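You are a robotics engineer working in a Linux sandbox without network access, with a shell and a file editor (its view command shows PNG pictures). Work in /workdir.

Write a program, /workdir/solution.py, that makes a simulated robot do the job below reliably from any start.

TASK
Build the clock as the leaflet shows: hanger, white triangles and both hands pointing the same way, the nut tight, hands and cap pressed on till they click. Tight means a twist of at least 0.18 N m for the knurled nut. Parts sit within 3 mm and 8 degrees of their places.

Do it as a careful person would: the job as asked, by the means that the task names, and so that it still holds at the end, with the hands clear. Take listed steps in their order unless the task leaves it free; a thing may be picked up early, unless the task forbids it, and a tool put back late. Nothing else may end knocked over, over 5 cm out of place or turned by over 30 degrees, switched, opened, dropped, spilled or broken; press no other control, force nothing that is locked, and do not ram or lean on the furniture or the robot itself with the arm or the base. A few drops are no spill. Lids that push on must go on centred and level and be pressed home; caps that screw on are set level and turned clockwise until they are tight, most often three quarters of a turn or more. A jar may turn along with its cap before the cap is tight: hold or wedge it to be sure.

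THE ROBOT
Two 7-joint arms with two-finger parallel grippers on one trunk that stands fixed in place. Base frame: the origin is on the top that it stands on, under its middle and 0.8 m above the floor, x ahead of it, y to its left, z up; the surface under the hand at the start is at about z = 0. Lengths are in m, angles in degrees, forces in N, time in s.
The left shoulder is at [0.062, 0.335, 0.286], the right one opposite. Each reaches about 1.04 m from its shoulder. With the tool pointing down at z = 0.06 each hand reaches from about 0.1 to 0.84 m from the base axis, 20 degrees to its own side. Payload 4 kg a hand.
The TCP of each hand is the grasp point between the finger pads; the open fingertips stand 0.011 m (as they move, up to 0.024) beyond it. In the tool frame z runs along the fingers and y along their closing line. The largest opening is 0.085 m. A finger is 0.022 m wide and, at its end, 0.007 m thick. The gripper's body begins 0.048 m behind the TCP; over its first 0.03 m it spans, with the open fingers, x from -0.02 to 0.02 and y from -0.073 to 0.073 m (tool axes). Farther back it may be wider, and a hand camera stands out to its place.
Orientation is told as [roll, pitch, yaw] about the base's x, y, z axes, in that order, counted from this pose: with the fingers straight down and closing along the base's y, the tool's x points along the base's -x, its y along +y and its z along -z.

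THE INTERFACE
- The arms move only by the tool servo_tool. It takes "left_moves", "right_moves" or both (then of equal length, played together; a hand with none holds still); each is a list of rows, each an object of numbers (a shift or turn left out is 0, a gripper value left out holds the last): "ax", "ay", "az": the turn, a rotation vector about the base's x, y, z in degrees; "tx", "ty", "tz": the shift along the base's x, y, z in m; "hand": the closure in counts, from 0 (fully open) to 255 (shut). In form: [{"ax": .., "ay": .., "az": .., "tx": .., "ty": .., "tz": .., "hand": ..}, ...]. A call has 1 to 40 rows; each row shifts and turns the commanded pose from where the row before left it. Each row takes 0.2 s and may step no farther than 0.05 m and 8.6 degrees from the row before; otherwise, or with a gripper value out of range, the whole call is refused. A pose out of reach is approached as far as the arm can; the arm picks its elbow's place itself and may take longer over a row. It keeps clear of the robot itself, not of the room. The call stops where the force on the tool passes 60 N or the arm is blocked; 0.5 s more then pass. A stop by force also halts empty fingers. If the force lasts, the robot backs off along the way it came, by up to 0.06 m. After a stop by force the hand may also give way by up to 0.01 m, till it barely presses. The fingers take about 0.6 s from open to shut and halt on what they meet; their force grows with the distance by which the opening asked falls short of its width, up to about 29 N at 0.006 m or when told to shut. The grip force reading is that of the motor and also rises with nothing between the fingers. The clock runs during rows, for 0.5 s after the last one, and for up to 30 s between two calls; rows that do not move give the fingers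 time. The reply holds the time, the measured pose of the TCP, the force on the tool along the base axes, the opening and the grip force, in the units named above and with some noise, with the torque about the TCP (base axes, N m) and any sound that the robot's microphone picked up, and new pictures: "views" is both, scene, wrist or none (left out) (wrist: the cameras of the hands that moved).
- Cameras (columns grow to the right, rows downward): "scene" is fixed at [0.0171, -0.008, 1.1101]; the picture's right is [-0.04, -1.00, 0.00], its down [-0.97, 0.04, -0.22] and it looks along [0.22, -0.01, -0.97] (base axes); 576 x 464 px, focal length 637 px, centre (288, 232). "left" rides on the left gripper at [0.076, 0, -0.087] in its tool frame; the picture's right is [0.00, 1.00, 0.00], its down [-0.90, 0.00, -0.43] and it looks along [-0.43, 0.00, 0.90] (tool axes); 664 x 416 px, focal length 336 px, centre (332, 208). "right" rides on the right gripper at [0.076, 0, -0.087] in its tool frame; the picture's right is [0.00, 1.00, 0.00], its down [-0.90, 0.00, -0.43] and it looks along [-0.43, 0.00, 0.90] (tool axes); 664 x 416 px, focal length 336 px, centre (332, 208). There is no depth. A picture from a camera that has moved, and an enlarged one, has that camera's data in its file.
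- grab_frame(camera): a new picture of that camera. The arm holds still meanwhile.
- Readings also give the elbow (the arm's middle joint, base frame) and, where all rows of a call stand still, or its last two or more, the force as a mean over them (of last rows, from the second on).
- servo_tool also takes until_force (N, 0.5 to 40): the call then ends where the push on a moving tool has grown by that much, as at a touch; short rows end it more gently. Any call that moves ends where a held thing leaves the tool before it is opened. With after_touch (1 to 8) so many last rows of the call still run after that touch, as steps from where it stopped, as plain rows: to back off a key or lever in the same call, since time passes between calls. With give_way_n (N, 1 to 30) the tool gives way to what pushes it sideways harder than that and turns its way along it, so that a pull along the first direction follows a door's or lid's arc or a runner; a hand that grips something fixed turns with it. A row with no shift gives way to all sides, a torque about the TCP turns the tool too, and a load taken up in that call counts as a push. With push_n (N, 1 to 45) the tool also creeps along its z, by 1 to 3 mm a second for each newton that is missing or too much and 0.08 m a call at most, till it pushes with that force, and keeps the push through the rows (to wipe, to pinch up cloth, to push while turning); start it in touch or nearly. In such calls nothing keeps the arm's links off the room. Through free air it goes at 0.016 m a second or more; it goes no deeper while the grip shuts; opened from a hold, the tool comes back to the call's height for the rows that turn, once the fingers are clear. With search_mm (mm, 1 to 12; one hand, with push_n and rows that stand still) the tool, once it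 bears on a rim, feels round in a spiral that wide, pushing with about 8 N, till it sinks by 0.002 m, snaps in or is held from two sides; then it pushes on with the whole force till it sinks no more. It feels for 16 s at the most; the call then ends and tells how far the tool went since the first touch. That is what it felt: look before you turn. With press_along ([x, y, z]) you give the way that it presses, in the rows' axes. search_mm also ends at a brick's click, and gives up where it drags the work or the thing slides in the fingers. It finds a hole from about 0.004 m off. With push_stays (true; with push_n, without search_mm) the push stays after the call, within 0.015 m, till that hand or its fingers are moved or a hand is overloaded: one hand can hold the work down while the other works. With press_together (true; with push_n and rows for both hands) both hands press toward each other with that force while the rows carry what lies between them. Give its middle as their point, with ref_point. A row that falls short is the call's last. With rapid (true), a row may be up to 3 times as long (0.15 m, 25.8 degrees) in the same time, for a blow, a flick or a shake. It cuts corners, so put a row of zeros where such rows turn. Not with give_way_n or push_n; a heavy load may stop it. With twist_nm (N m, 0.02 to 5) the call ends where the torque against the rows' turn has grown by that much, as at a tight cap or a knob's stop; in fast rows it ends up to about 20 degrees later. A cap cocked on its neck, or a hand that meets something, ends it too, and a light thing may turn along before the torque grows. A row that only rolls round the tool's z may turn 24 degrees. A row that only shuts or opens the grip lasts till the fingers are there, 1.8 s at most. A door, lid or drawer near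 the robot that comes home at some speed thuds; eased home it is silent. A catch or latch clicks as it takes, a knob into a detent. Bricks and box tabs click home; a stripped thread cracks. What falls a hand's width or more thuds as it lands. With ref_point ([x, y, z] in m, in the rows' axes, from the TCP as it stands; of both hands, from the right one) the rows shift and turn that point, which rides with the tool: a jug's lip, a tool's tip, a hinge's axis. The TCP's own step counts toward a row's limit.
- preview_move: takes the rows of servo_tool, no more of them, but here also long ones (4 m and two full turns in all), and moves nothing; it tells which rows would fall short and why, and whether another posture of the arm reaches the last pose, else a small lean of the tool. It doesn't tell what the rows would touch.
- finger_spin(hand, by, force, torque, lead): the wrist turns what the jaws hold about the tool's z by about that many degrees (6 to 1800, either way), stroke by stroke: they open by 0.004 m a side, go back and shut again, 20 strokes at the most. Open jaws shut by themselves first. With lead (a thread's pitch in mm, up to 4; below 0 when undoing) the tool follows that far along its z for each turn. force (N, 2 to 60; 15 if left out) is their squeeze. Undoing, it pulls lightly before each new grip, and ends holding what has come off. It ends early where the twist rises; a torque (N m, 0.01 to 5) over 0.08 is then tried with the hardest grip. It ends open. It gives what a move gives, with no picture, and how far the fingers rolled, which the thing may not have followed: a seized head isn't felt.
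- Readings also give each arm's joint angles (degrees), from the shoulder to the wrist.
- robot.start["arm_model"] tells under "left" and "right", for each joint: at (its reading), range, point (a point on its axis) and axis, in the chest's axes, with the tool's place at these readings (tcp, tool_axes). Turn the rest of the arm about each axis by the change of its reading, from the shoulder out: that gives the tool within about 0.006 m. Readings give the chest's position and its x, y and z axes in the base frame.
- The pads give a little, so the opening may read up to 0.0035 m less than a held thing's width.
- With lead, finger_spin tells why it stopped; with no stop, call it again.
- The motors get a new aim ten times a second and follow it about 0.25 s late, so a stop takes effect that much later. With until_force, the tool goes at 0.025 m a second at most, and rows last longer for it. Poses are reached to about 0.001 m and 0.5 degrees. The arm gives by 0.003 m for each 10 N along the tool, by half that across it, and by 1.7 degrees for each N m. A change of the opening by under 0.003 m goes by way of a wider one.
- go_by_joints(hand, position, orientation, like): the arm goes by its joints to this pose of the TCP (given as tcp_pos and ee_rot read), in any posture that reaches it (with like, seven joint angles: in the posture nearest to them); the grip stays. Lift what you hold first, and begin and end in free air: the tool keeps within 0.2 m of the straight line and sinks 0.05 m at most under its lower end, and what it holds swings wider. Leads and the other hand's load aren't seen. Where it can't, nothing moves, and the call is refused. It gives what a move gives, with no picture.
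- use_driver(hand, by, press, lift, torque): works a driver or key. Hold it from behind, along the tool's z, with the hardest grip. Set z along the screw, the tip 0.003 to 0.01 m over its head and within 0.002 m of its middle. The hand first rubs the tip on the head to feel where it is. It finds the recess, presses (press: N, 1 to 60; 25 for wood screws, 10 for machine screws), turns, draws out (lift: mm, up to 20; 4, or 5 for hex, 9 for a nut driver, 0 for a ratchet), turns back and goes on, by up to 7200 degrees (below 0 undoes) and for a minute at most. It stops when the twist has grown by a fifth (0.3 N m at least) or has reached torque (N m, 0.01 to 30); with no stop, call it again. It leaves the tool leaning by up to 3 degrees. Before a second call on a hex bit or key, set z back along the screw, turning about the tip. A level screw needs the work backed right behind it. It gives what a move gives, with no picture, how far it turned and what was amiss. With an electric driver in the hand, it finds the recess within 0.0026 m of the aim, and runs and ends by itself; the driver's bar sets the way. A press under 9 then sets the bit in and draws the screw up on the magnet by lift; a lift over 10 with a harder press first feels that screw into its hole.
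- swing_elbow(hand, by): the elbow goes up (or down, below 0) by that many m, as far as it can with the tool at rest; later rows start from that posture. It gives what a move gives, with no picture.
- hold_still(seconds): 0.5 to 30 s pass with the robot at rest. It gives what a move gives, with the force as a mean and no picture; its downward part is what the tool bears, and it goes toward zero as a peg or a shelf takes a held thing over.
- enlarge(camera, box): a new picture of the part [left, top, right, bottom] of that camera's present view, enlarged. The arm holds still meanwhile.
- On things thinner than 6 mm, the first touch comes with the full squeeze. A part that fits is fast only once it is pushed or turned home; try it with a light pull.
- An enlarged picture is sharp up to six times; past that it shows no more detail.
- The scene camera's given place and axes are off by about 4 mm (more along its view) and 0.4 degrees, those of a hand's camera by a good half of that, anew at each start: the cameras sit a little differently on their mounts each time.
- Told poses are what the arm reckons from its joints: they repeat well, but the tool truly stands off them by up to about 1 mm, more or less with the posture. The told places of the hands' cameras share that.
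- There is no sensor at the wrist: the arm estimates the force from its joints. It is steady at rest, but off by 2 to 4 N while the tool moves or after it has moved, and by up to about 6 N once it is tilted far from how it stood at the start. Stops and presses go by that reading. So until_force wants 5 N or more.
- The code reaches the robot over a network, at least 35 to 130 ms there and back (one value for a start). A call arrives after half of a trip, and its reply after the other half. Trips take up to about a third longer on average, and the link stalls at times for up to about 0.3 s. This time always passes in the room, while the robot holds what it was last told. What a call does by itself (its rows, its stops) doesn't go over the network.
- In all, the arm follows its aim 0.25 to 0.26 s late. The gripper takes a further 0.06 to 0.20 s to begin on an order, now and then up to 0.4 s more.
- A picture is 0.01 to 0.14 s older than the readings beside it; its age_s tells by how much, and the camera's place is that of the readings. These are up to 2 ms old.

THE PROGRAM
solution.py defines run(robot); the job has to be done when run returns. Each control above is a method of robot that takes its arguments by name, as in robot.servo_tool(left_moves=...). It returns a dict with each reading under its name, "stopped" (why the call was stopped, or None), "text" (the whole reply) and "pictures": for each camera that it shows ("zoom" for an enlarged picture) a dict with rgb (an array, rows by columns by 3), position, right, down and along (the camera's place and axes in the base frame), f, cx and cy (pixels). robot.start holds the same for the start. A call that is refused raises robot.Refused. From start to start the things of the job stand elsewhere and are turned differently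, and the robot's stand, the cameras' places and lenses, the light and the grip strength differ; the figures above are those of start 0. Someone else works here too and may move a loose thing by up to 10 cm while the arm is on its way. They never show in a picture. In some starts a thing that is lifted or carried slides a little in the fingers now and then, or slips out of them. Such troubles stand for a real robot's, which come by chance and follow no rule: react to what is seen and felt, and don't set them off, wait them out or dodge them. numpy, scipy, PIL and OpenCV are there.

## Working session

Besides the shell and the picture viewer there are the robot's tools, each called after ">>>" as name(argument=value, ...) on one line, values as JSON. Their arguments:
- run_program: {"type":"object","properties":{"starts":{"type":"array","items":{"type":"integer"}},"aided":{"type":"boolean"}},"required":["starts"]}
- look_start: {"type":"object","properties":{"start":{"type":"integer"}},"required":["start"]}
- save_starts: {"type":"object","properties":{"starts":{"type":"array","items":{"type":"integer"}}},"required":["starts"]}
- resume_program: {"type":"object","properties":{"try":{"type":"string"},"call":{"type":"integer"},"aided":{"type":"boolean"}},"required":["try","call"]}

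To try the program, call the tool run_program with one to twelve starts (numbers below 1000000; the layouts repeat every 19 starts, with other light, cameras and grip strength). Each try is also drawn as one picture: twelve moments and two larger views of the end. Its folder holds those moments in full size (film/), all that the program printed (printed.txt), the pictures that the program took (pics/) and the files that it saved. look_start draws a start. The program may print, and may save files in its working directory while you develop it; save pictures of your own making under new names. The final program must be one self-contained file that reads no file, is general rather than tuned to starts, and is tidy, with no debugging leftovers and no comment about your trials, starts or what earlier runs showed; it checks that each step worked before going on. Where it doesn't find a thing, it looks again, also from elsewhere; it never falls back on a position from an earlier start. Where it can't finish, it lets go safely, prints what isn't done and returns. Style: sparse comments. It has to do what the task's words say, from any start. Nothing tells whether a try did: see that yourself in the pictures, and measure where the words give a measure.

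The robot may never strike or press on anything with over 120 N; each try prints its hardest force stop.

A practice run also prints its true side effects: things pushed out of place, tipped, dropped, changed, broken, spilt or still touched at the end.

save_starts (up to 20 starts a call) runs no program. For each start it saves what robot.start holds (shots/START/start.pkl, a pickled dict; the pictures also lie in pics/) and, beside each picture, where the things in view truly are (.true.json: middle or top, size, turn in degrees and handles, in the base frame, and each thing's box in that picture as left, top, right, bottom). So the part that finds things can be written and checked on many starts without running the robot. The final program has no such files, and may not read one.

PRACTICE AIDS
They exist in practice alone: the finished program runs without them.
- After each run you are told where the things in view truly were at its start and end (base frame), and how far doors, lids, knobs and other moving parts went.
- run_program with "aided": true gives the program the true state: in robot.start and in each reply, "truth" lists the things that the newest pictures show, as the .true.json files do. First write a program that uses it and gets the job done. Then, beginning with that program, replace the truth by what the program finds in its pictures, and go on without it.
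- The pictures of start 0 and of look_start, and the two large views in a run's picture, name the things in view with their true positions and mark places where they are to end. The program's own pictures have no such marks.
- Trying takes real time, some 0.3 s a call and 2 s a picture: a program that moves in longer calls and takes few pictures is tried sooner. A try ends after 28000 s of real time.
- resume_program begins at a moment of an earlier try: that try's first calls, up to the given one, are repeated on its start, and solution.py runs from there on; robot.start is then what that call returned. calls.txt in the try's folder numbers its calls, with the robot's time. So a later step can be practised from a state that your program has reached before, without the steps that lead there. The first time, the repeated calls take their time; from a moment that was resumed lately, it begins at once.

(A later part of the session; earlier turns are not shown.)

```bash
cd /workdir && wc -l src/*.py && cat src/d_bench.py
```

```text
    88 src/a_base.py
   345 src/b_fit.py
   184 src/b_kit.py
   265 src/c_arm.py
   345 src/d_bench.py
   460 src/e_hands.py
   629 src/f_job.py
  2316 total

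# ---------------------------------------------------------------- what stands on the bench

@dataclass
class Solid:
    """A box, or if round an upright oval cylinder."""
    pose: Pose
    half: np.ndarray
    round: bool = False

    def distance(self, points):
        local = np.abs(self.pose.local(points))
        over = local - self.half
        if self.round:
            k, slope = (np.hypot(*(local[:, :2] / self.half[:2] ** n).T) + 1e-9 for n in (1, 2))
            over = np.c_[k * (k - 1) / slope, over[:, 2]]
        return np.linalg.norm(np.maximum(over, 0), axis=1) + np.minimum(over.max(1), 0)

    def screens(self, eye, points):
        """For each point, whether the solid stands between it and an eye."""
        start = self.pose.local(eye) / self.half
        ways = self.pose.local(points) / self.half - start + 1e-12
        one, other = (-1 - start) / ways, (1 - start) / ways
        near, far = np.minimum(one, other).max(1).clip(min=0), np.maximum(one, other).min(1).clip(max=1)
        closest = np.clip(-ways[:, :2] @ start[:2] / np.sum(ways[:, :2] ** 2, 1), near, far)
        inside = np.hypot(*(start[:2] + closest[:, None] * ways[:, :2]).T) < 1
        return (near < far) & (inside | (not self.round))


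def block(frame, x, y, half_x, half_y, bottom, top, round=False):
    return Solid(frame @ Pose(vec(x, y, (bottom + top) / 2)), vec(half_x, half_y, (top - bottom) / 2), round)


def distance(solids, points):
    return np.min([s.distance(points) for s in solids] + [np.ones(len(points))], 0)


def screened(solids, eye, points):
    return np.any([s.screens(eye, points) for s in solids], 0)


BASE = Pose(np.zeros(3))
TABLE = block(BASE, 0, 0, 2, 2, -1, 0)
MAST = [block(BASE, 0, 0, .053, .053, 0, .09, True), block(BASE, -.01, 0, .087, .036, .075, .11),
        block(BASE, .012, 0, .035, .035, 0, 1.2, True)]
BODY = MAST + [block(BASE, .06, y, .066, .066, 0, .6, True) for y in (-.33, .33)]


@dataclass(eq=False)
class Part:
    kind: Kind
    pose: Pose
    support: float = 1.0
    placed: bool = False
    views: list = field(default_factory=list)

    middle = property(lambda self: self.pose(self.kind.middle))
    points = property(lambda self: self.pose(self.kind.points))
    top = property(lambda self: self.points[self.points[:, 2] > self.middle[2] - .001])
    trust = property(lambda self: self.support + self.placed + (.1 if self.views[1:] else -.15 * self.pose.leans))

    def solids(self):
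        kind, spare = self.kind, .001 if self.placed else .003
        r = kind.width / 2 + spare
        solids = [block(self.pose, 0, 0, r, r, 0, kind.height, True)]
        if kind.length:
            solids.append(block(self.pose, kind.length / 2, 0, kind.length / 2, .012 if kind is HANGER else .006, 0, .002))
        return solids


class Clutter:
    """Cups, pots and tools beside the board: space is free where some picture shows bare table behind it."""
    CORNER, CELL, SIZE = vec(.14, -.6, .004), .006, (76, 200, 16)

    def __init__(self):
        self.seen, self.free = np.zeros((2, *self.SIZE), bool)
        self.room = np.ones(self.SIZE, np.float32)

    def carve(self, view, board):
        cells = self.CORNER + self.CELL * np.moveaxis(np.indices(self.SIZE), 0, -1).reshape(-1, 3)
        bare = cv2.morphologyEx(view.colours['table'].astype(np.uint8), cv2.MORPH_OPEN, np.ones((3, 3), np.uint8))
        bare = cv2.morphologyEx(bare, cv2.MORPH_CLOSE, cv2.getStructuringElement(cv2.MORPH_ELLIPSE, (19, 19)))
        pixels = view.project(cells)
        x, y, _ = board.pose.local(cells).T
        shown = view.shows(pixels) & (board.distance(cells * (1, 1, 0)) > .004) & ((x < 0) | (np.abs(y) > .24))
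        u, v = pixels[shown].astype(int).T
        self.seen.flat[shown] = True
        self.free.flat[np.flatnonzero(shown)[bare[v, u] > 0]] = True
        solid = np.logical_and.accumulate(self.seen & ~self.free, 2)
        self.room = (ndimage.distance_transform_edt(~solid) * self.CELL).astype(np.float32)

    def distance(self, points):
        cells = (points - self.CORNER) / self.CELL
        inside = np.clip(cells, 0, np.array(self.SIZE) - 1)
        return self.room[tuple(np.round(inside).astype(int).T)] + self.CELL * np.linalg.norm(cells - inside, axis=1)


class Bench:
    """The kit's board and all that is known to lie about; frame is the foot of the movement's shaft."""

    def __init__(self, frame):
        self.frame = frame
        self.face = frame @ Pose(vec(.065, .2, FACE_BOTTOM))
        self.clutter = Clutter()
        self.parts = [Part(kind, frame @ Pose(vec(x, y, BLOCK_TOP), turn(Z, 90)))
                      for kind, x, y in ((HANGER, .118, -.058), (RUBBER, -.118, .08), (STEEL, -.118, .015))]

    board = property(lambda self: block(self.frame, 0, .05, .155, .26, -.01, BOARD_TOP))
    leaflet = property(lambda self: block(self.frame @ Pose(vec(.16, .06, 0), turn(Y, 23)), .08, 0, .08, .22, 0, .295))

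    def seat(self, z):
        return self.frame @ Pose(z * Z)

    def floors(self):
        """Surfaces whose height is known well, so that fingertips may come close."""
        return [TABLE, self.board] + [block(self.frame, *b, 0, BLOCK_TOP) for b in (
            (.118, -.035, .007, .03), (-.118, .08, .012, .014), (-.118, .015, .007, .013))]

    def fixtures(self, face=None):
        f, face = self.frame, face or self.face
        return [block(f, 0, 0, .041, .063, 0, MOVEMENT_TOP), block(f, 0, 0, .004, .004, 0, .103, True),
                *(block(f, .0235, y, .0045, .0015, 0, .057) for y in (-.014, .014)),
                *(block(f, 0, y, .041, .006, 0, FACE_BOTTOM) for y in (-.057, .057)),
                *(block(f, x, -.175, .008, .008, 0, .019, True) for x in (-.06, -.01, .04, .09)),
                block(f, .065, .2, .028, .048, 0, FACE_BOTTOM), block(face, 0, 0, .072, .105, 0, .006, True)]

    def walls(self, face=None):
        """All that stands firm, with the parts that are in their places."""
        stacked = [s for part in self.parts if part.placed for s in part.solids()]
        return [*self.fixtures(face), *stacked, self.leaflet, *BODY]

    def things(self, but=None, face=None):
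        loose = [part for part in self.parts if part is not but and not part.placed]
        return self.walls(face) + [s for part in loose for s in part.solids()]

    def sees(self, eye, part):
        """The share of a part's upper side that nothing firm hides from an eye."""
        return 1 - screened(self.walls(), eye, part.top + .003 * unit(eye - part.middle)).mean()

    def lay(self, eye, kind, pose):
        """The nearest pose on the line of sight at which the part bears on something, or None."""
        points, ray = pose(kind.points), unit(pose(kind.middle) - eye)
        low = points[points[:, 2].argmin()]
        feet = low[None] if pose.leans else pose(kind.middle + np.outer((0, kind.length / 2), X))
        feet[:, 2] = low[2]
        firm = [(s.pose.p[2] + s.half[2], s) for s in self.floors() + self.walls() if s.pose.tilt < 1]
        for z, solid in sorted(firm, key=lambda level: abs(level[0] - low[2])):
            shift = ray * (z - low[2]) / ray[2]
            higher = [s for top, s in firm if top > z + .001 and s.half[0] > .005]
            if solid.distance(feet + shift).min() < .003 and distance(higher, points + shift).min() > -.003:
                return Pose(pose.p + shift, pose.R)

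    def on_shaft(self, p):
        return norm((p - self.frame.p)[:2]) < .008

    def loose(self, kind):
        return [part for part in self.parts if part.kind is kind and not part.placed]

    def could_lie_at(self, p):
        x, y, _ = self.frame.local(p)
        return -.04 < p[0] and abs(p[1]) < .52 and x < (.175 if abs(y - .06) < .21 else .24)

    def could_rest(self, part):
        """Whether a part seen at this pose would lie on something, and not inside it."""
        points = part.points
        if part.kind.thin:
            points = points[points[:, 2] > points[:, 2].mean() - .001]
        room = distance(self.floors() + self.things(part), points).min()
        return distance(self.floors() + self.fixtures() + MAST, part.middle[None])[0] > -.0045 and room < .006

    def free_spots(self, size):
        """Level places with room round them, clear of the face both before and after it is fitted."""
        spots = self.frame(np.array([(x, y, BOARD_TOP) for x in np.arange(-.12, .121, .02)
                                     for y in np.arange(-.18, .281, .02)]))
        solids = self.things() + self.floors()[2:] + [block(pose, 0, 0, .085, .118, -.1, .1, True)
                                                      for pose in (self.seat(0), self.face)]
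        room = distance(solids, spots + .005 * Z)
        return [(spot, r) for spot, r in zip(spots, room) if r > size]


# ---------------------------------------------------------------- choosing a grip

@dataclass
class Grasp:
    arm: Arm
    pose: Pose
    width: float
    opening: float
    direct: bool
    strikes: int
    cost: float

    def back(self, by):
        return self.pose.p - by * self.pose.R[:, 2]

    @property
    def hover(self):
        return self.back(float(np.clip((.115 - self.pose.p[2]) / -self.pose.R[2, 2], .09, .18)))


def effort(arm, p, R):
    """The cost of bringing an arm to a pose, and the joint angles there."""
    options = [(strain + np.abs(q - arm.q)[:6].max() / 200 + abs(q[6] - arm.q[6]) / 500, q)
               for strain, q in arm.postures(p, R)]
    return min(options, key=lambda o: o[0], default=(math.inf, None))


def crowding(bench, solids, pose, opening, spared):
    """The cost of having the hand at a pose: infinite if it would touch a known thing, high if near the clutter."""
    points, room = gripper(opening)
    points, spare = pose(points), 1
    for solid in solids:
        spare = min(spare, (solid.distance(points) - room).min())
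        if spare < -.002:
            return math.inf
    if (distance(bench.floors(), points) - room).min() < 0:
        return math.inf
    away = np.linalg.norm(points - spared, axis=1) > .022
    clutter = (bench.clutter.distance(points) - room)[away].min()
    return np.interp(spare, (-.002, -.0002, 0, .002, .01), (16, 9, 2.2, .8, 0)) + 6 * np.clip(1 - clutter / .012, 0, 1.5)


def ways_to_take(part, moves):
    """Grips as cost, directness, the spot between the pads, the tool's axes and the part's width between them.
    A direct grip runs along the part's axis, fit for assembly; any other is for moving it.
    moves: how often it has been moved already."""
    kind, pose, hub = part.kind, part.pose, part.kind in (HOUR, MINUTE)
    centres = [pose(vec(x, 0, np.mean(kind.grip))) for x in ((.004, .023, .042) if kind is HANGER else (0,))]
    for spin in np.arange(0, 360, 180 if kind is HANGER else 11.25):
        risks = hub * ((spin % 45 != 22.5) + (not 90 < spin < 270))  # off the hub's flats, blade behind the fingers
        leans = range(-165, 181, 15) if spin % 22.5 == 0 or pose.tilt > 10 else ()
        for lean, roll in [(a, b) for a in (0, 9, -9) for b in (0, 5, -5)] + [(a, 0) for a in leans if a]:
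            R = pose.R @ tool(spin, lean) @ turn(X, roll)
            slant, askew, direct = angle(-R[:, 2], Z), abs(R[2, 1]), abs(lean) < 10 and risks < 2
            cost = slant / 60 + 3 * askew + abs(roll) / 8 + abs(math.sin(math.radians(spin))) * bool(kind.length)
            detour = 4 + 2 * moves + max(abs(lean) - 60, 0) / 20 + abs(lean) / 100
            if slant <= 71 and askew < (.8 if abs(lean) < 10 else .3):
                if direct:
                    yield cost + 1.3 * risks + abs(lean) / (4 if kind is STUD else 12), True, centres[0], R, kind.width
                for centre in centres[direct:]:
                    yield cost + detour, False, centre, R, kind.width
    lying = pose.yaw if kind.length else heading(pose.axis)
    for centre, yaw, lean in product(centres, range(0, 360, 15), range(0, 71, 10)):
        R = tool(lying + yaw, lean)
        x, y, _ = ((part.points - centre) @ R).T
        low, high = y[np.abs(x) < .012].min(), y[np.abs(x) < .012].max()
        if high - low < kind.width + .006:
            yield 12 + 2 * moves + lean / 40 + 200 * (high - low), False, centre + (low + high) / 2 * R[:, 1], R, high - low


def plan_grasp(bench, arms, part, goal=None, shunned=(), face=None, present=None, moves=0):
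    """The best way to take a part. present: a grasp that a hand already stands ready for."""
    kind = part.kind
    solids = sorted((s.distance(part.middle[None])[0], i, s) for i, s in enumerate(bench.things(part, face)))
    solids = [s for far, _, s in solids if far < (.36 if s.pose.p[2] > .04 else .14)]
    failures = {arm: [g.pose for g in shunned if g.arm is arm and norm(g.pose.p - part.middle) < .07] for arm in arms}
    best = None
    for cost, direct, centre, R, width in sorted(ways_to_take(part, moves), key=lambda way: way[0]):
        cost += .6 * (present is not None and norm(turn_between(present.pose.R, R)) > 4)
        if best and cost > best.cost:
            continue
        strikes = {arm: sum(norm(turn_between(R, bad.R)) < 25 and norm(bad.local(centre)[:2]) < .016
                            for bad in failures[arm]) for arm in arms}
        able = [arm for arm in arms if strikes[arm] < 2 and arm.postures(centre - .02 * R[:, 2], R)
                and (not (direct and goal and kind.length) or arm.postures(goal.p + .03 * Z, goal.R @ part.pose.R.T @ R))]
        grip = able and fit_fingers(bench, solids, kind, centre, R, width, direct)
        if not grip:
            continue
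        extra, pose, opening = grip
        for arm in able:
            grasp = Grasp(arm, pose, width, opening, direct, strikes[arm], cost + extra + len(failures[arm]) / 2)
            hidden = [1 - bench.sees(p + R @ arm.bracket.p, part) for p in (grasp.hover, grasp.back(.035))]
            grasp.cost += effort(arm, grasp.hover, R)[0] + .4 * arm.parked + max(-.8 * arm.side * centre[1], 0)
            grasp.cost += 1.5 * sum(hidden)
            if grasp.cost < (best.cost if best else math.inf):
                best = grasp
    return best


def fit_fingers(bench, solids, kind, centre, R, width, direct):
    """Where on the pads the part should lie so that the hand clears everything: cost, the tool's pose, opening."""
    way_out = distance(solids, np.linspace(centre, centre - .07 * R[:, 2], 8))
    if not bench.on_shaft(centre) and way_out.min() < min(kind.width / 2, .007, way_out[0] - .001):
        return None
    deepest = np.mean(kind.grip) - kind.tips if direct or kind.thin else .005
    shallowest = deepest - min(.0039, kind.grip[1] - kind.tips - .0011) if direct or kind.thin else .0015
    floors, best = bench.floors(), None
    for extra, spare in ((0, .013), (.7, .007)):
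        opening = round(width + spare, 3)
        corners = np.array([(x, side * (gap / 2 + y), tip_length(gap)) for x in np.linspace(-.011, .011, 9)
                            for side in (1, -1) for y in (0, .007) for gap in (width, opening)])
        for x in (0, .003, -.003, .006, -.006) + (.0085, -.0085) * (not direct):
            if best and best[0] < extra + abs(x) * 130:
                continue
            poses = [(h, Pose(centre - R @ vec(x, 0, tip_length(width) - h), R))
                     for h in np.linspace(deepest, shallowest, 5)]
            poses = [(h, pose) for h, pose in poses if distance(floors, pose(corners)).min() > .0007]
            for h, pose in poses[::2] if direct else poses[:1]:
                crowded = crowding(bench, solids, pose, opening, centre)
                cost = extra + abs(x) * 130 + (deepest - h) * (900 if kind is STEEL else 250) + crowded
                if cost < (best[0] if best else math.inf):
                    best = cost, pose, opening
                if crowded < 3:
                    break
    return best


def plan_set_down(bench, arm, kind, held, tried):
    """The tool's pose for letting go of a part on a free spot, as near to upright as the hand can turn it."""
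    opening = round(arm.gap + .008, 3)
    points = gripper(opening)[0]
    stable = (0, 47, 90) if kind is STUD else (0, 90)
    ways = []
    for lean in np.arange(-44, 68, .5):
        R = tool(0, lean)
        tilt = angle(R @ held.axis, Z)
        foot, hand = (held(kind.points) @ R[2]).min(), ((points @ R[2]) - gripper(opening)[1]).min()
        drop = max(0, foot - hand)
        touchy = 6 if kind is STUD and tilt < 20 else 1
        cost = tilt / 45 + touchy * (min(abs(tilt - s) for s in stable) / 10 + drop / .004)
        ways.append((cost, lean, tilt, min(foot, hand)))
    _, lean, tilt, low = min(ways)
    options = []
    for spot, room in bench.free_spots(.02):
        for yaw in range(0, 360, 30):
            R = tool(yaw, lean)
            p = at_height(spot - R @ held(kind.middle), spot[2] - low)
            cost = norm(p - arm.p) * 3 + 40 * max(0, .05 - room) + angle(R[:, 0], arm.R[:, 0]) / 200
            options.append((cost + sum(norm(p - q) < .04 for q in tried), p, R))
    solids, best = bench.things(), (math.inf, None)
    for cost, p, R in sorted(options, key=lambda o: o[0]):
        if cost > best[0]:
            break
        part = Pose(p, R)(held(kind.points))
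        on_board = bench.board.distance(part * (1, 1, 0) + (BOARD_TOP - .008) * Z).max() < -.005
        if on_board and distance(solids + bench.floors()[2:], part).min() > .008 and arm.postures(p, R):
            cost += effort(arm, p + .1 * Z, R)[0] + crowding(bench, solids, Pose(p + .001 * Z, R), opening, p)
            if kind is STUD and 20 < tilt < 70:  # it will lean on its head and peg, and be taken along its axis
                slanted = tool(heading(R @ held.axis), 47)
                again = Pose(part.mean(0) - .03 * slanted[:, 2] + .003 * Z, slanted)
                strain = effort(arm, again(-.1 * Z), slanted)[0] + crowding(bench, solids, again, .027, p)
                cost += min(strain, 8)
            best = min(best, (cost, Pose(p, R)), key=lambda b: b[0])
    return best[1]
```

```bash
cd /workdir && cat src/e_hands.py
```

```text
# ---------------------------------------------------------------- moving about, looking and handling

class Slipped(Failed):
    """The part is no longer between the fingers."""


SURE = .68


def along_sight(view, hand, pose, middle, before, may_slide):
    """One camera hardly tells how far off a held part is. It is taken to lie as deep in the fingers as before,
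    unless the picture shows it shifted the way it would slide, or at a quite different size."""
    seen = pose(middle)
    ray = unit(seen - view.camera.p)
    down = unit(hand.R @ (-hand.R[2] * (1, 0, 1)))
    across = down - ray * (down @ ray)
    shift = (seen - before) @ unit(across)
    if may_slide and shift > .0008 and norm(across) > .3:
        before = before + down * shift / norm(across)
    change = (before - seen) @ hand.axis
    return Pose(pose.p + ray * change / (ray @ hand.axis), pose.R) if abs(change) < .005 else pose


class Hands:
    def __init__(self, robot):
        self.link = Link(robot)
        self.arms = [Arm(self.link, name) for name in ('left', 'right')]
        self.bench = None
        self.shunned, self.mirages = [], []

    def other(self, arm):
        return self.arms[arm is self.arms[0]]

    # moving

    def is_clear(self, arm, pose, solids):
        points = pose(np.r_[gripper(round(arm.gap, 2))[0][::3], arm.load])
        if self.bench is None:
            return points[:, 2].min() > .29
        return (points[:, 2].min() > .088 and distance(solids, points).min() > .014
                and self.bench.clutter.distance(points).min() > .02)

    def route(self, arm, goal, q):
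        """The way the joints would take by turning evenly, raised or pushed out where something stands in it."""
        start, solids = Pose(arm.aim, arm.aim_R), self.bench.things() if self.bench else []
        n = max(2, math.ceil(np.abs(q - arm.q).max() / 7), math.ceil(norm(goal.p - start.p) / .025))
        shares = np.linspace(0, 1, n + 1)
        path = [Pose(*arm.forward(arm.q + t * (q - arm.q))[:2]) for t in shares]
        misses = [np.r_[want.p - got.p, turn_between(got.R, want.R)] for want, got in ((start, path[0]), (goal, path[-1]))]
        fixes = [(1 - t) * misses[0] + t * misses[1] for t in shares]
        path = [Pose(pose.p + fix[:3], turn(fix[3:]) @ pose.R) for pose, fix in zip(path, fixes)]
        detours = [way * k * .015 for way in (Z, X) for k in range(17)]
        lifts = np.array([next((d for d in detours if self.is_clear(arm, Pose(pose.p + d, pose.R), solids)), 0 * Z)
                          for pose in path])
        lifts = ndimage.uniform_filter1d(ndimage.maximum_filter1d(lifts, 5, 0), 3, 0)
        return [Pose(pose.p + lift, pose.R) for pose, lift in zip(path, lifts)] + [goal]

    def travel(self, arm, p, R):
        q = effort(arm, p, R)[1]
        if q is None:
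            return False
        path = self.route(arm, Pose(p, R), q)
        if arm.can_follow(path) and arm.follow(path):
            arm.trim()
            return True
        self.check_grip(arm)
        if not arm.line(at_height(arm.aim, max(arm.aim[2], .24))):
            arm.line(vec(.33, arm.aim[1] / 2, max(arm.aim[2], .24)))
        above = at_height(p, max(p[2], .24))
        q = effort(arm, above, R)[1]
        arrived = q is not None and arm.swing(above, R, q) and arm.can_go(p) and arm.line(p)
        self.check_grip(arm)
        return arrived

    def perch(self, arm, p, yaws, lean=0):
        """Brings the hand to a place, turned whichever of the given ways is easiest."""
        turns = sorted((tool(yaw, lean) for yaw in yaws), key=lambda R: effort(arm, p, R)[0])
        return any(self.travel(arm, p, R) for R in turns[:3])

    def park(self, arm):
        if not arm.parked:
            arm.parked = self.perch(arm, vec(.17, .66 * arm.side, .38), arm.side * vec(150, 90, 30))

    def use(self, arm):
        self.park(self.other(arm))
        return arm

    def nearest_arm(self, p):
        return max(self.arms, key=lambda arm: arm.side * p[1] - .08 * arm.parked)

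    def check_grip(self, arm):
        if len(arm.load) and arm.gap < arm.least_gap:
            raise Slipped

    # looking

    def look(self, arm, at=None, span=.06, level=None):
        """A picture without the fingers and, given a height, without the firm things that stand above it."""
        view = arm.look(at, span)
        if arm.ground is None and at is None:
            arm.ground = view.table_tint
        for link in finger_links(round(arm.gap, 3)):
            view.hide(arm.pose(link))
        if level is not None:
            view.hide_behind(self.bench.walls(), level)
        return view

    def settle(self, view, kind, fit):
        """One picture hardly tells how far off a part is, so it is put on whatever it can lie on."""
        pose, eye = fit.pose, view.camera.p
        centre = pose(kind.middle)
        doubt = .03 * norm(centre - eye) + .002
        if pose.tilt < 30 or pose.tilt > 150 and not kind.length:
            R = pose.upright().R if pose.tilt < 90 else turn(X, 180)
            if rest := self.bench.lay(eye, kind, Pose(centre - R @ kind.middle, R)):
                flat = refine([view], kind.shape, rest, (3, 3, .1, 0, 0, 5 * bool(kind.length)))
                near = norm(rest(kind.middle) - centre) < doubt
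                if flat.support > fit.support * (.97 if pose.leans else .85) or near and not pose.leans:
                    return flat
        rest = self.bench.lay(eye, kind, pose)
        if rest and pose.leans and norm(rest.p - pose.p) < 1.5 * doubt:
            return Fit(rest, fit.support, fit.gain)
        return Fit(pose, .85 * fit.support * (centre[2] > -.008), fit.gain)

    def recognise(self, view, kind, middle, radius, known=None):
        """Finds a part in an enlarged picture. Earlier pictures of a known part help where it lies at a slant."""
        fits = identify(view, kind, middle, radius, known and known.pose)[:4]
        if not fits:
            return Fit(Pose(middle))
        best = self.settle(view, kind, fits[0])
        if best.pose.leans and known and known.views:
            earlier = max(known.views, key=lambda v: angle(v.camera.p - middle, view.camera.p - middle))
            both = max((triangulate(view, earlier, kind.shape, fit) for fit in fits), key=lambda fit: fit.gain)
            here = rate([view], kind.shape, kind.plainest(both.pose))
            print(f'   alone {best.pose.p.round(4)} s{best.support:.2f} t{best.pose.tilt:.0f} both {both.pose.p.round(4)} s{both.support:.2f}/{here.support:.2f} t{both.pose.tilt:.0f} base {angle(earlier.camera.p - middle, view.camera.p - middle):.0f}')  #dbg
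            if both.support > .55 and here.support > .88 * fits[0].support:
                wide_base = angle(earlier.camera.p - middle, view.camera.p - middle) > 20
                laid = self.settle(view, kind, here)
                return here if wide_base and norm(laid.pose(kind.middle) - here.pose(kind.middle)) > .003 else laid
        return best

    def scan(self, arm, kinds, level=.012, alone=.5, slack=1):
        """Takes a wide picture, and an enlarged one of each patch in it that might be a part not yet found.
        slack widens what passes for the patch of a part."""
        bench, close_ups = self.bench, []
        view = self.look(arm, level=level + .012)
        view.hide_behind([bench.leaflet], .002)
        bench.parts = [part for part in bench.parts if not self.gone(view, part)]
        for kind in sorted(kinds, key=lambda k: -k.size):
            area, extent = vec(*kind.area), vec(.4 * kind.length, 1.4 * (kind.length + kind.width + kind.height / 2))
            for p in blobs(view, kind.colours, area * (1 / slack, slack), extent * (1 / slack, slack), level, alone):
                known = [s for part in bench.parts if part.trust > SURE and (slack == 1 or part.kind is kind)
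                         for s in part.solids()]
                refuted = sum(k is kind and norm((q - p)[:2]) < .015 for k, q in self.mirages) > (slack > 1)
                if not self.missing(kind) or refuted or not bench.could_lie_at(p) or distance(known, p[None])[0] < .005:
                    continue
                close = next((c for at, c in close_ups if norm(at - p) < .01), None)
                if close is None:
                    close = self.look(arm, p, .085, level + .012)
                    close_ups.append((p, close))
                fit = self.recognise(close, kind, p, .008 * slack + .55 * kind.length)
                print(f'   scan {kind.name} {p.round(3)} s{fit.support:.2f} g{fit.gain:.0f} t{fit.pose.tilt:.0f} z{fit.pose.p[2]:.3f}')  #dbg
                part = Part(kind, fit.pose, fit.support, views=[close])
                if fit.support > .6 and close.share(part.top) > .65 and bench.could_rest(part):
                    self.note(part)
        return view

    def gone(self, view, part):
        """Whether a wide picture shows nothing but bare wood where a part lay."""
        if part.placed or view.share(part.points) < 1 or self.bench.sees(view.camera.p, part) < 1:
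            return False
        inside = view.silhouette(part.kind.shape, part.pose, view.hidden.shape) > 0
        around = cv2.dilate(inside.astype(np.uint8), np.ones((5, 5), np.uint8)) > 0
        bare = view.colours['table'][inside].mean() > .85 and painted(view, part.kind)[around].sum() < .1 * inside.sum()
        if bare: print('   gone', part.kind.name, part.pose.p)  #dbg
        return bare

    def note(self, part):
        """Enters a part in the list, which keeps of each kind only as many as the kit has, the likeliest ones.
        False if it is only one of those in their places, seen again."""
        others = [p for p in self.bench.parts if p is not part]
        if not part.placed and any(p.placed and p.kind is part.kind and norm(p.middle - part.middle) < .006 for p in others):
            return False
        kept = [p for p in others if p.placed or norm(p.middle - part.middle) > (.013 if part.placed else .008)]
        same = sorted((p for p in kept + [part] if p.kind is part.kind), key=lambda p: -p.trust)
        self.bench.parts = [p for p in kept + [part] if p not in same[LOOSE.get(part.kind, 1):]]
        return True

    def missing(self, kind):
        return sum(part.kind is kind and part.trust > SURE for part in self.bench.parts) < LOOSE.get(kind, 1)

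    def stands(self, around):
        """Where to look from, as place, yaw and the height looked at; those near a given place come first."""
        frame, face = self.bench.frame, self.bench.face
        near = at_height(np.clip(around, (.22, -.4, 0), (frame.p[0] + .1, .4, 1)), .27)
        stands = [(near, 0, .012), (near, 180, .012), (at_height(frame.p, .25), 180, .07)]
        stands += [(vec(x, y, .32), yaw, .012) for y in sorted((-.3, -.1, .1, .3), key=lambda y: abs(y - around[1]))
                   for x, yaw in ((.2, 0), (.39, 180))]
        return stands + [(face(vec(x, y, .1)), yaw, .012)
                         for x, y, yaw in ((-.1, 0, 0), (0, -.13, 90), (0, .13, -90), (.07, 0, 180))]

    def scan_from(self, stand, kinds, slack=1):
        p, yaw, level = stand
        arm = self.use(self.nearest_arm(p))
        arm.set_gap(.085)
        if self.perch(arm, p, (yaw, yaw + 25, yaw - 25), 5 * (p[0] < .3)):
            self.scan(arm, kinds, level, .2 * (slack == 1 and level < .05), slack)

    def search(self, kind, around):
        """Looks for a part that is not where it was: close by, all over the bench, and then again less choosily."""
        for slack in (1, 2.5):
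            for stand in self.stands(around):
                self.scan_from(stand, [kind], slack)
                for part in self.bench.loose(kind):
                    if part.trust <= SURE and len(part.views) == 1 and not self.examine(part):
                        self.forget(part)
                if not self.missing(kind):
                    return
            if self.bench.loose(kind):
                return

    def forget(self, part):
        self.mirages.append((part.kind, part.middle))
        self.bench.parts = [other for other in self.bench.parts if other is not part]

    def spot(self, arm, part):
        """A fresh look at a part from close by; False if it isn't there, None if it is hidden from here."""
        kind = part.kind
        if self.bench.sees((arm.pose @ arm.bracket).p, part) < .7:
            return None
        view = self.look(arm, part.pose(kind.middle + kind.length / 3 * X), .045 + .8 * kind.length, part.middle[2] + .007)
        if view.share(part.top) < .4:
            print('   hidden')  #dbg
            return None
        fit = self.recognise(view, kind, part.middle, .016, part)
        print(f'   spot {kind.name} {fit.pose.p.round(4)} s{fit.support:.2f} t{fit.pose.tilt:.0f}')  #dbg
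        DEBUG('spot', view, kind.shape, fit)  #dbg
        if fit.support < .5 or view.share(Part(kind, fit.pose).top) < .35:
            return False
        part.pose, part.support, part.views = fit.pose, fit.support, part.views[-3:] + [view]
        return self.note(part)

    def vantages(self, part):
        """Poses of the hands from which a part can be seen, the best first."""
        options, solids = [], self.bench.things()
        for arm, yaw, lean, far in product(self.arms, range(0, 360, 30), (0, 12, -20, -35), (.2, .26, .33)):
            R = tool(yaw, lean)
            eye = part.middle - far * R @ unit(vec(-.25, 0, 1))
            pose = Pose(eye - R @ arm.bracket.p, R)
            shown = self.bench.sees(eye, part)
            if shown > .7 and self.is_clear(arm, pose, solids):
                cost = effort(arm, pose.p, R)[0] + 8 * (1 - shown) + abs(lean) / 30 + 8 * far + .6 * arm.parked
                options.append((cost + max(-2 * arm.side * pose.p[1], 0), arm, pose))
        return [(arm, pose) for cost, arm, pose in sorted(options, key=lambda o: o[0]) if cost < math.inf]

    def examine(self, part):
        """Looks at a part from where nothing is in the way, and from a second side if that leaves any doubt."""
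        print('  examine', part.kind.name, part.pose.p)  #dbg
        tried, sights = [], []
        for arm, pose in self.vantages(part):
            if len(tried) < 4 and all(abs(wrap(pose.yaw - yaw)) > 70 for yaw in tried):
                tried.append(pose.yaw)
                self.use(arm).set_gap(.06)
                if self.travel(arm, pose.p, pose.R) and (seen := self.spot(arm, part)) is not None:
                    sights.append(seen)
                    if len(sights) > 1 or seen and part.support > .8 and not part.pose.leans:
                        break
        return any(sights)

    def in_hand(self, arm, kind, held, lifted=True):
        """Where the part now sits in the tool's axes."""
        self.check_grip(arm)
        view = arm.look(arm.pose(held(kind.middle + kind.length / 3 * X)), .04 + .7 * kind.length)
        hand, pivot = arm.pose, Pose(held(kind.middle))
        blade_shows = kind is HANGER or kind.length and held.R[0, 0] > 0
        rolls = range(-30, 31, 3) if blade_shows and kind is not HANGER else (0,)
        swings = (10, 22, 36, 50, 64, 78) if kind.length or kind.thin else (10, 22, 36)
        rolled, swung = ([hand @ Pose(pivot.p, R) @ pivot.inverse() @ held for R in turns] for turns in (
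            [turn(held.axis, b) for b in rolls],
            [turn(Y, side * a) @ turn(held.axis, b) for a in swings for side in (1, -1) for b in rolls[::2]]))
        starts = sweep(view, kind.shape, rolled, .006)[:1] + sweep(view, kind.shape, swung, .008)[:3]
        spin = 8 * blade_shows
        steady = refine([view], kind.shape, starts[0][1], (4, .5, 1, 0, 0, spin), frame=hand.R)
        free = max((refine([view], kind.shape, pose, (4, .5, 5, .5, 10, spin), frame=hand.R) for _, pose in starts),
                   key=lambda fit: fit.gain)
        margin = .15 if kind is STEEL else .04  # tipped the other way, a plain ring looks much the same
        turned = angle(free.pose.axis, steady.pose.axis) > 3 and free.support > steady.support + margin
        askew = kind.length and angle(free.pose.axis, -hand.axis) > 20
        fit = free if turned or askew else steady
        a, b, was = hand.inverse() @ steady.pose, hand.inverse() @ free.pose, held  #dbg
        if fit.support > (.45 if blade_shows or not kind.length else .3):
            pose = fit.pose if askew else along_sight(view, hand, fit.pose, kind.middle, hand(pivot.p), lifted)
            if kind.bore:
                start = sweep(view, kind.bore, [pose], .002, .0002)[0][1]
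                hole = refine([view], kind.bore, start, (1, 1, .1, 0, 0, 0), (.5, .4, .3), hand.R)
                pose = hole.pose if hole.support > .5 else pose
            held = hand.inverse() @ pose
        print(f'   hand {kind.name} was {(was.p*1e3).round(1)} now {(held.p*1e3).round(1)} steady z{a.p[2]*1e3:.1f} s{steady.support:.2f} free z{b.p[2]*1e3:.1f} s{free.support:.2f} turn {angle(a.axis, b.axis):.1f}{"!" * bool(turned)} gap {arm.gap}')  #dbg
        DEBUG('hand', view, kind.shape, Fit(hand @ held, fit.support))  #dbg
        arm.load, arm.holding = held(kind.points), (kind, held)
        return held

    # handling

    def pick(self, part, goal=None, moves=0):
        """Takes a part up. Returns the grasp and the part's pose in the tool, or None if it must be tried anew."""
        grasp = self.approach(part, goal, moves)
        if grasp and self.close_in(part, grasp) and (held := self.grip(part, grasp)):
            return grasp, self.lift(part, grasp, held)

    def approach(self, part, goal, moves):
        """Brings a hand over a part, and settles how to take it by what it sees from there."""
        grasp, examined = None, False
        for _ in range(6):
            before, grasp = grasp, plan_grasp(self.bench, self.arms, part, goal, self.shunned, None, grasp, moves)
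            if grasp:
                print(f'  grasp {part.kind.name} {grasp.arm.name} cost {grasp.cost:.1f} direct {grasp.direct} slant {angle(-grasp.pose.axis, Z):.0f} yaw {grasp.pose.yaw:.0f} open {grasp.opening} p {grasp.pose.p.round(4)}')  #dbg
                if not before or before.arm is not grasp.arm or before.opening != grasp.opening:
                    self.use(grasp.arm).set_gap(grasp.opening)
                if before and before.arm is grasp.arm and norm(turn_between(before.pose.R, grasp.pose.R)) < 25:
                    return grasp
                if not self.travel(grasp.arm, grasp.hover, grasp.pose.R):
                    return self.shun(grasp, 2)
                if self.spot(grasp.arm, part) or examined:
                    continue
            elif examined:
                return self.make_room(part)
            if not self.examine(part):
                self.forget(part)
                return self.search(part.kind, part.middle)
            grasp, examined = None, True

    def close_in(self, part, grasp):
        """Goes most of the way and corrects the grasp by a last look; False if that shows something else."""
        arm, planned = grasp.arm, part.pose
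        if not (arm.line(grasp.hover, grasp.pose.R) and arm.can_go(grasp.pose.p) and arm.line(grasp.back(.035))):
            arm.line(grasp.hover)
            return self.shun(grasp, 2)
        lost = self.spot(arm, part) is False and not grasp.strikes
        R = part.pose.R @ planned.R.T if part.kind.length else align(planned.axis, part.pose.axis)
        if lost or norm(part.pose.p - planned.p) > .005 or norm(turn_between(np.eye(3), R)) > 12:
            arm.line(grasp.hover)
            return self.shun(grasp)
        grasp.pose = Pose(part.pose.p + R @ (grasp.pose.p - planned.p), R @ grasp.pose.R)
        return True

    def grip(self, part, grasp):
        arm, kind = grasp.arm, part.kind
        way = grasp.pose.axis
        arm.trim()
        creep({arm: grasp.pose}, way, [.012])
        between = part.points[np.abs(grasp.pose.local(part.points)[:, 0]) < .012]
        scraping = kind.thin and grasp.pose(tip_length(kind.width) * Z)[2] > between[:, 2].min() - .0003
        if arm.touch_down(grasp.back(-.005 * scraping) - arm.aim, 6, .0115 if scraping else .009):
            if (grasp.pose.p - arm.p) @ way > .003:
                arm.line(grasp.hover)
                return self.shun(grasp, 2)
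            print(f'   touched {(grasp.pose.p - arm.p) @ way:.4f} F {arm.force}')  #dbg
            if not scraping:
                arm.shift(-way * .0015)
        square_on = grasp.width == kind.width
        narrowest = min(kind.width, grasp.width if square_on or kind.thin else kind.height)
        arm.set_gap(max(narrowest - kind.squeeze, 0))
        held = arm.pose.inverse() @ part.pose
        R = align(held.axis, held.axis * (1, 0, 1)) @ held.R if square_on else held.R
        held = Pose(held(kind.middle) * (1, 0, 1) - R @ kind.middle, R)
        arm.load, arm.holding, arm.least_gap = held(kind.points), (kind, held), narrowest - .7 * kind.squeeze
        print(f'   gripped gap {arm.gap} force {arm.reading("grasp_force")} at {(arm.p - grasp.pose.p).round(4)}')  #dbg
        if not arm.least_gap < arm.gap < max(kind.width, grasp.width) + .003:
            self.let_go(arm, grasp.opening, grasp.hover)
            return self.shun(grasp)
        self.bench.parts.remove(part)
        return self.in_hand(arm, kind, held, lifted=False)

    def lift(self, part, grasp, held):
        arm = grasp.arm
        if self.bench.on_shaft(part.middle):
            arm.shift((SHAFT_TOP + .01 - part.pose.p[2]) * Z, step=.004)
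        elif arm.line(grasp.back(.012), step=.006):
            arm.line(grasp.hover, step=.03)
        return self.in_hand(arm, part.kind, held)

    def shun(self, grasp, strikes=1):
        """After two strikes a grasp is not tried again."""
        print('  shun', strikes)  #dbg
        self.shunned += [grasp] * strikes

    def make_room(self, part):
        """No grip is free: moves the nearest loose neighbour away, or lets the shunned grips be tried again."""
        near = [p for p in self.bench.parts if p is not part and not p.placed and p.kind in LOOSE
                and distance(p.solids(), part.middle[None])[0] < .05
                and plan_grasp(self.bench, self.arms, p, shunned=self.shunned)]
        if near:
            self.move_aside(min(near, key=lambda p: distance(p.solids(), part.middle[None])[0]))
        elif self.shunned:
            self.shunned = []
        else:
            raise Failed(f'the {part.kind.name} lies where no hand can take it')

    def let_go(self, arm, gap, back_to):
        arm.load = arm.load[:0]
        arm.set_gap(gap)
        arm.line(arm.aim + .012 * unit(back_to - arm.aim), step=.006)
        arm.line(back_to)

    def set_down(self, arm, kind, held):
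        tried = []
        while len(tried) < 5 and (pose := plan_set_down(self.bench, arm, kind, held, tried)):
            tried.append(pose.p)
            if not (self.travel(arm, pose.p + .1 * Z, pose.R) and arm.can_go(pose.p)):
                continue
            before, held = held, self.in_hand(arm, kind, held)
            if angle(before.axis, held.axis) > 5 and len(tried) < 3:
                continue
            sag = max(0, pose(before(kind.points))[:, 2].min() - pose(held(kind.points))[:, 2].min())
            arm.line(pose.p + (.006 + sag) * Z, step=.03)
            self.check_grip(arm)
            if arm.touch_down(-(.008 + sag) * Z, 5):
                arm.shift(.0013 * Z)
            self.note(Part(kind, arm.pose @ held))
            print(f'  set down {kind.name} {(arm.pose @ held).p.round(4)} tilt {(arm.pose @ held).tilt:.0f} short {(arm.p - pose.p)[2]:.4f}')  #dbg
            self.let_go(arm, arm.gap + .012, arm.aim - .04 * pose.axis + .07 * Z)
            return
        raise Failed(f'no free place for the {kind.name}')

    def recover(self, kind):
        """After a slip: looks for the part from where it fell."""
        arm = next(arm for arm in self.arms if len(arm.load))
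        print(f'the {kind.name} slipped out of the {arm.name} hand')
        arm.load, fell = arm.load[:0], arm.p
        arm.sync()
        arm.line(at_height(arm.p, max(arm.p[2], .15)))
        self.search(kind, fell)

    def move_aside(self, part):
        try:
            if taken := self.pick(part):
                self.set_down(taken[0].arm, part.kind, taken[1])
        except Slipped:
            self.recover(part.kind)

    def fetch(self, kind, goal):
        """Gets a part into a hand, gripped along its axis; one that lies badly is first set down better.
        One that has fallen on the face goes first."""
        moves = 0
        for _ in range(20):
            if not self.bench.loose(kind):
                self.search(kind, goal.p)
            if not self.bench.loose(kind):
                raise Failed(f'the {kind.name} is nowhere to be seen')
            part = min(self.bench.loose(kind),
                       key=lambda p: (p.middle[2] < FACE_TOP, p.trust < SURE, norm(p.middle - goal.p)))
            if taken := self.pick(part, goal, moves):
                grasp, held = taken
                if grasp.direct:
                    return grasp.arm, held
                self.set_down(grasp.arm, kind, held)
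                moves += 1
        raise Failed(f'the {kind.name} could not be picked up')
```

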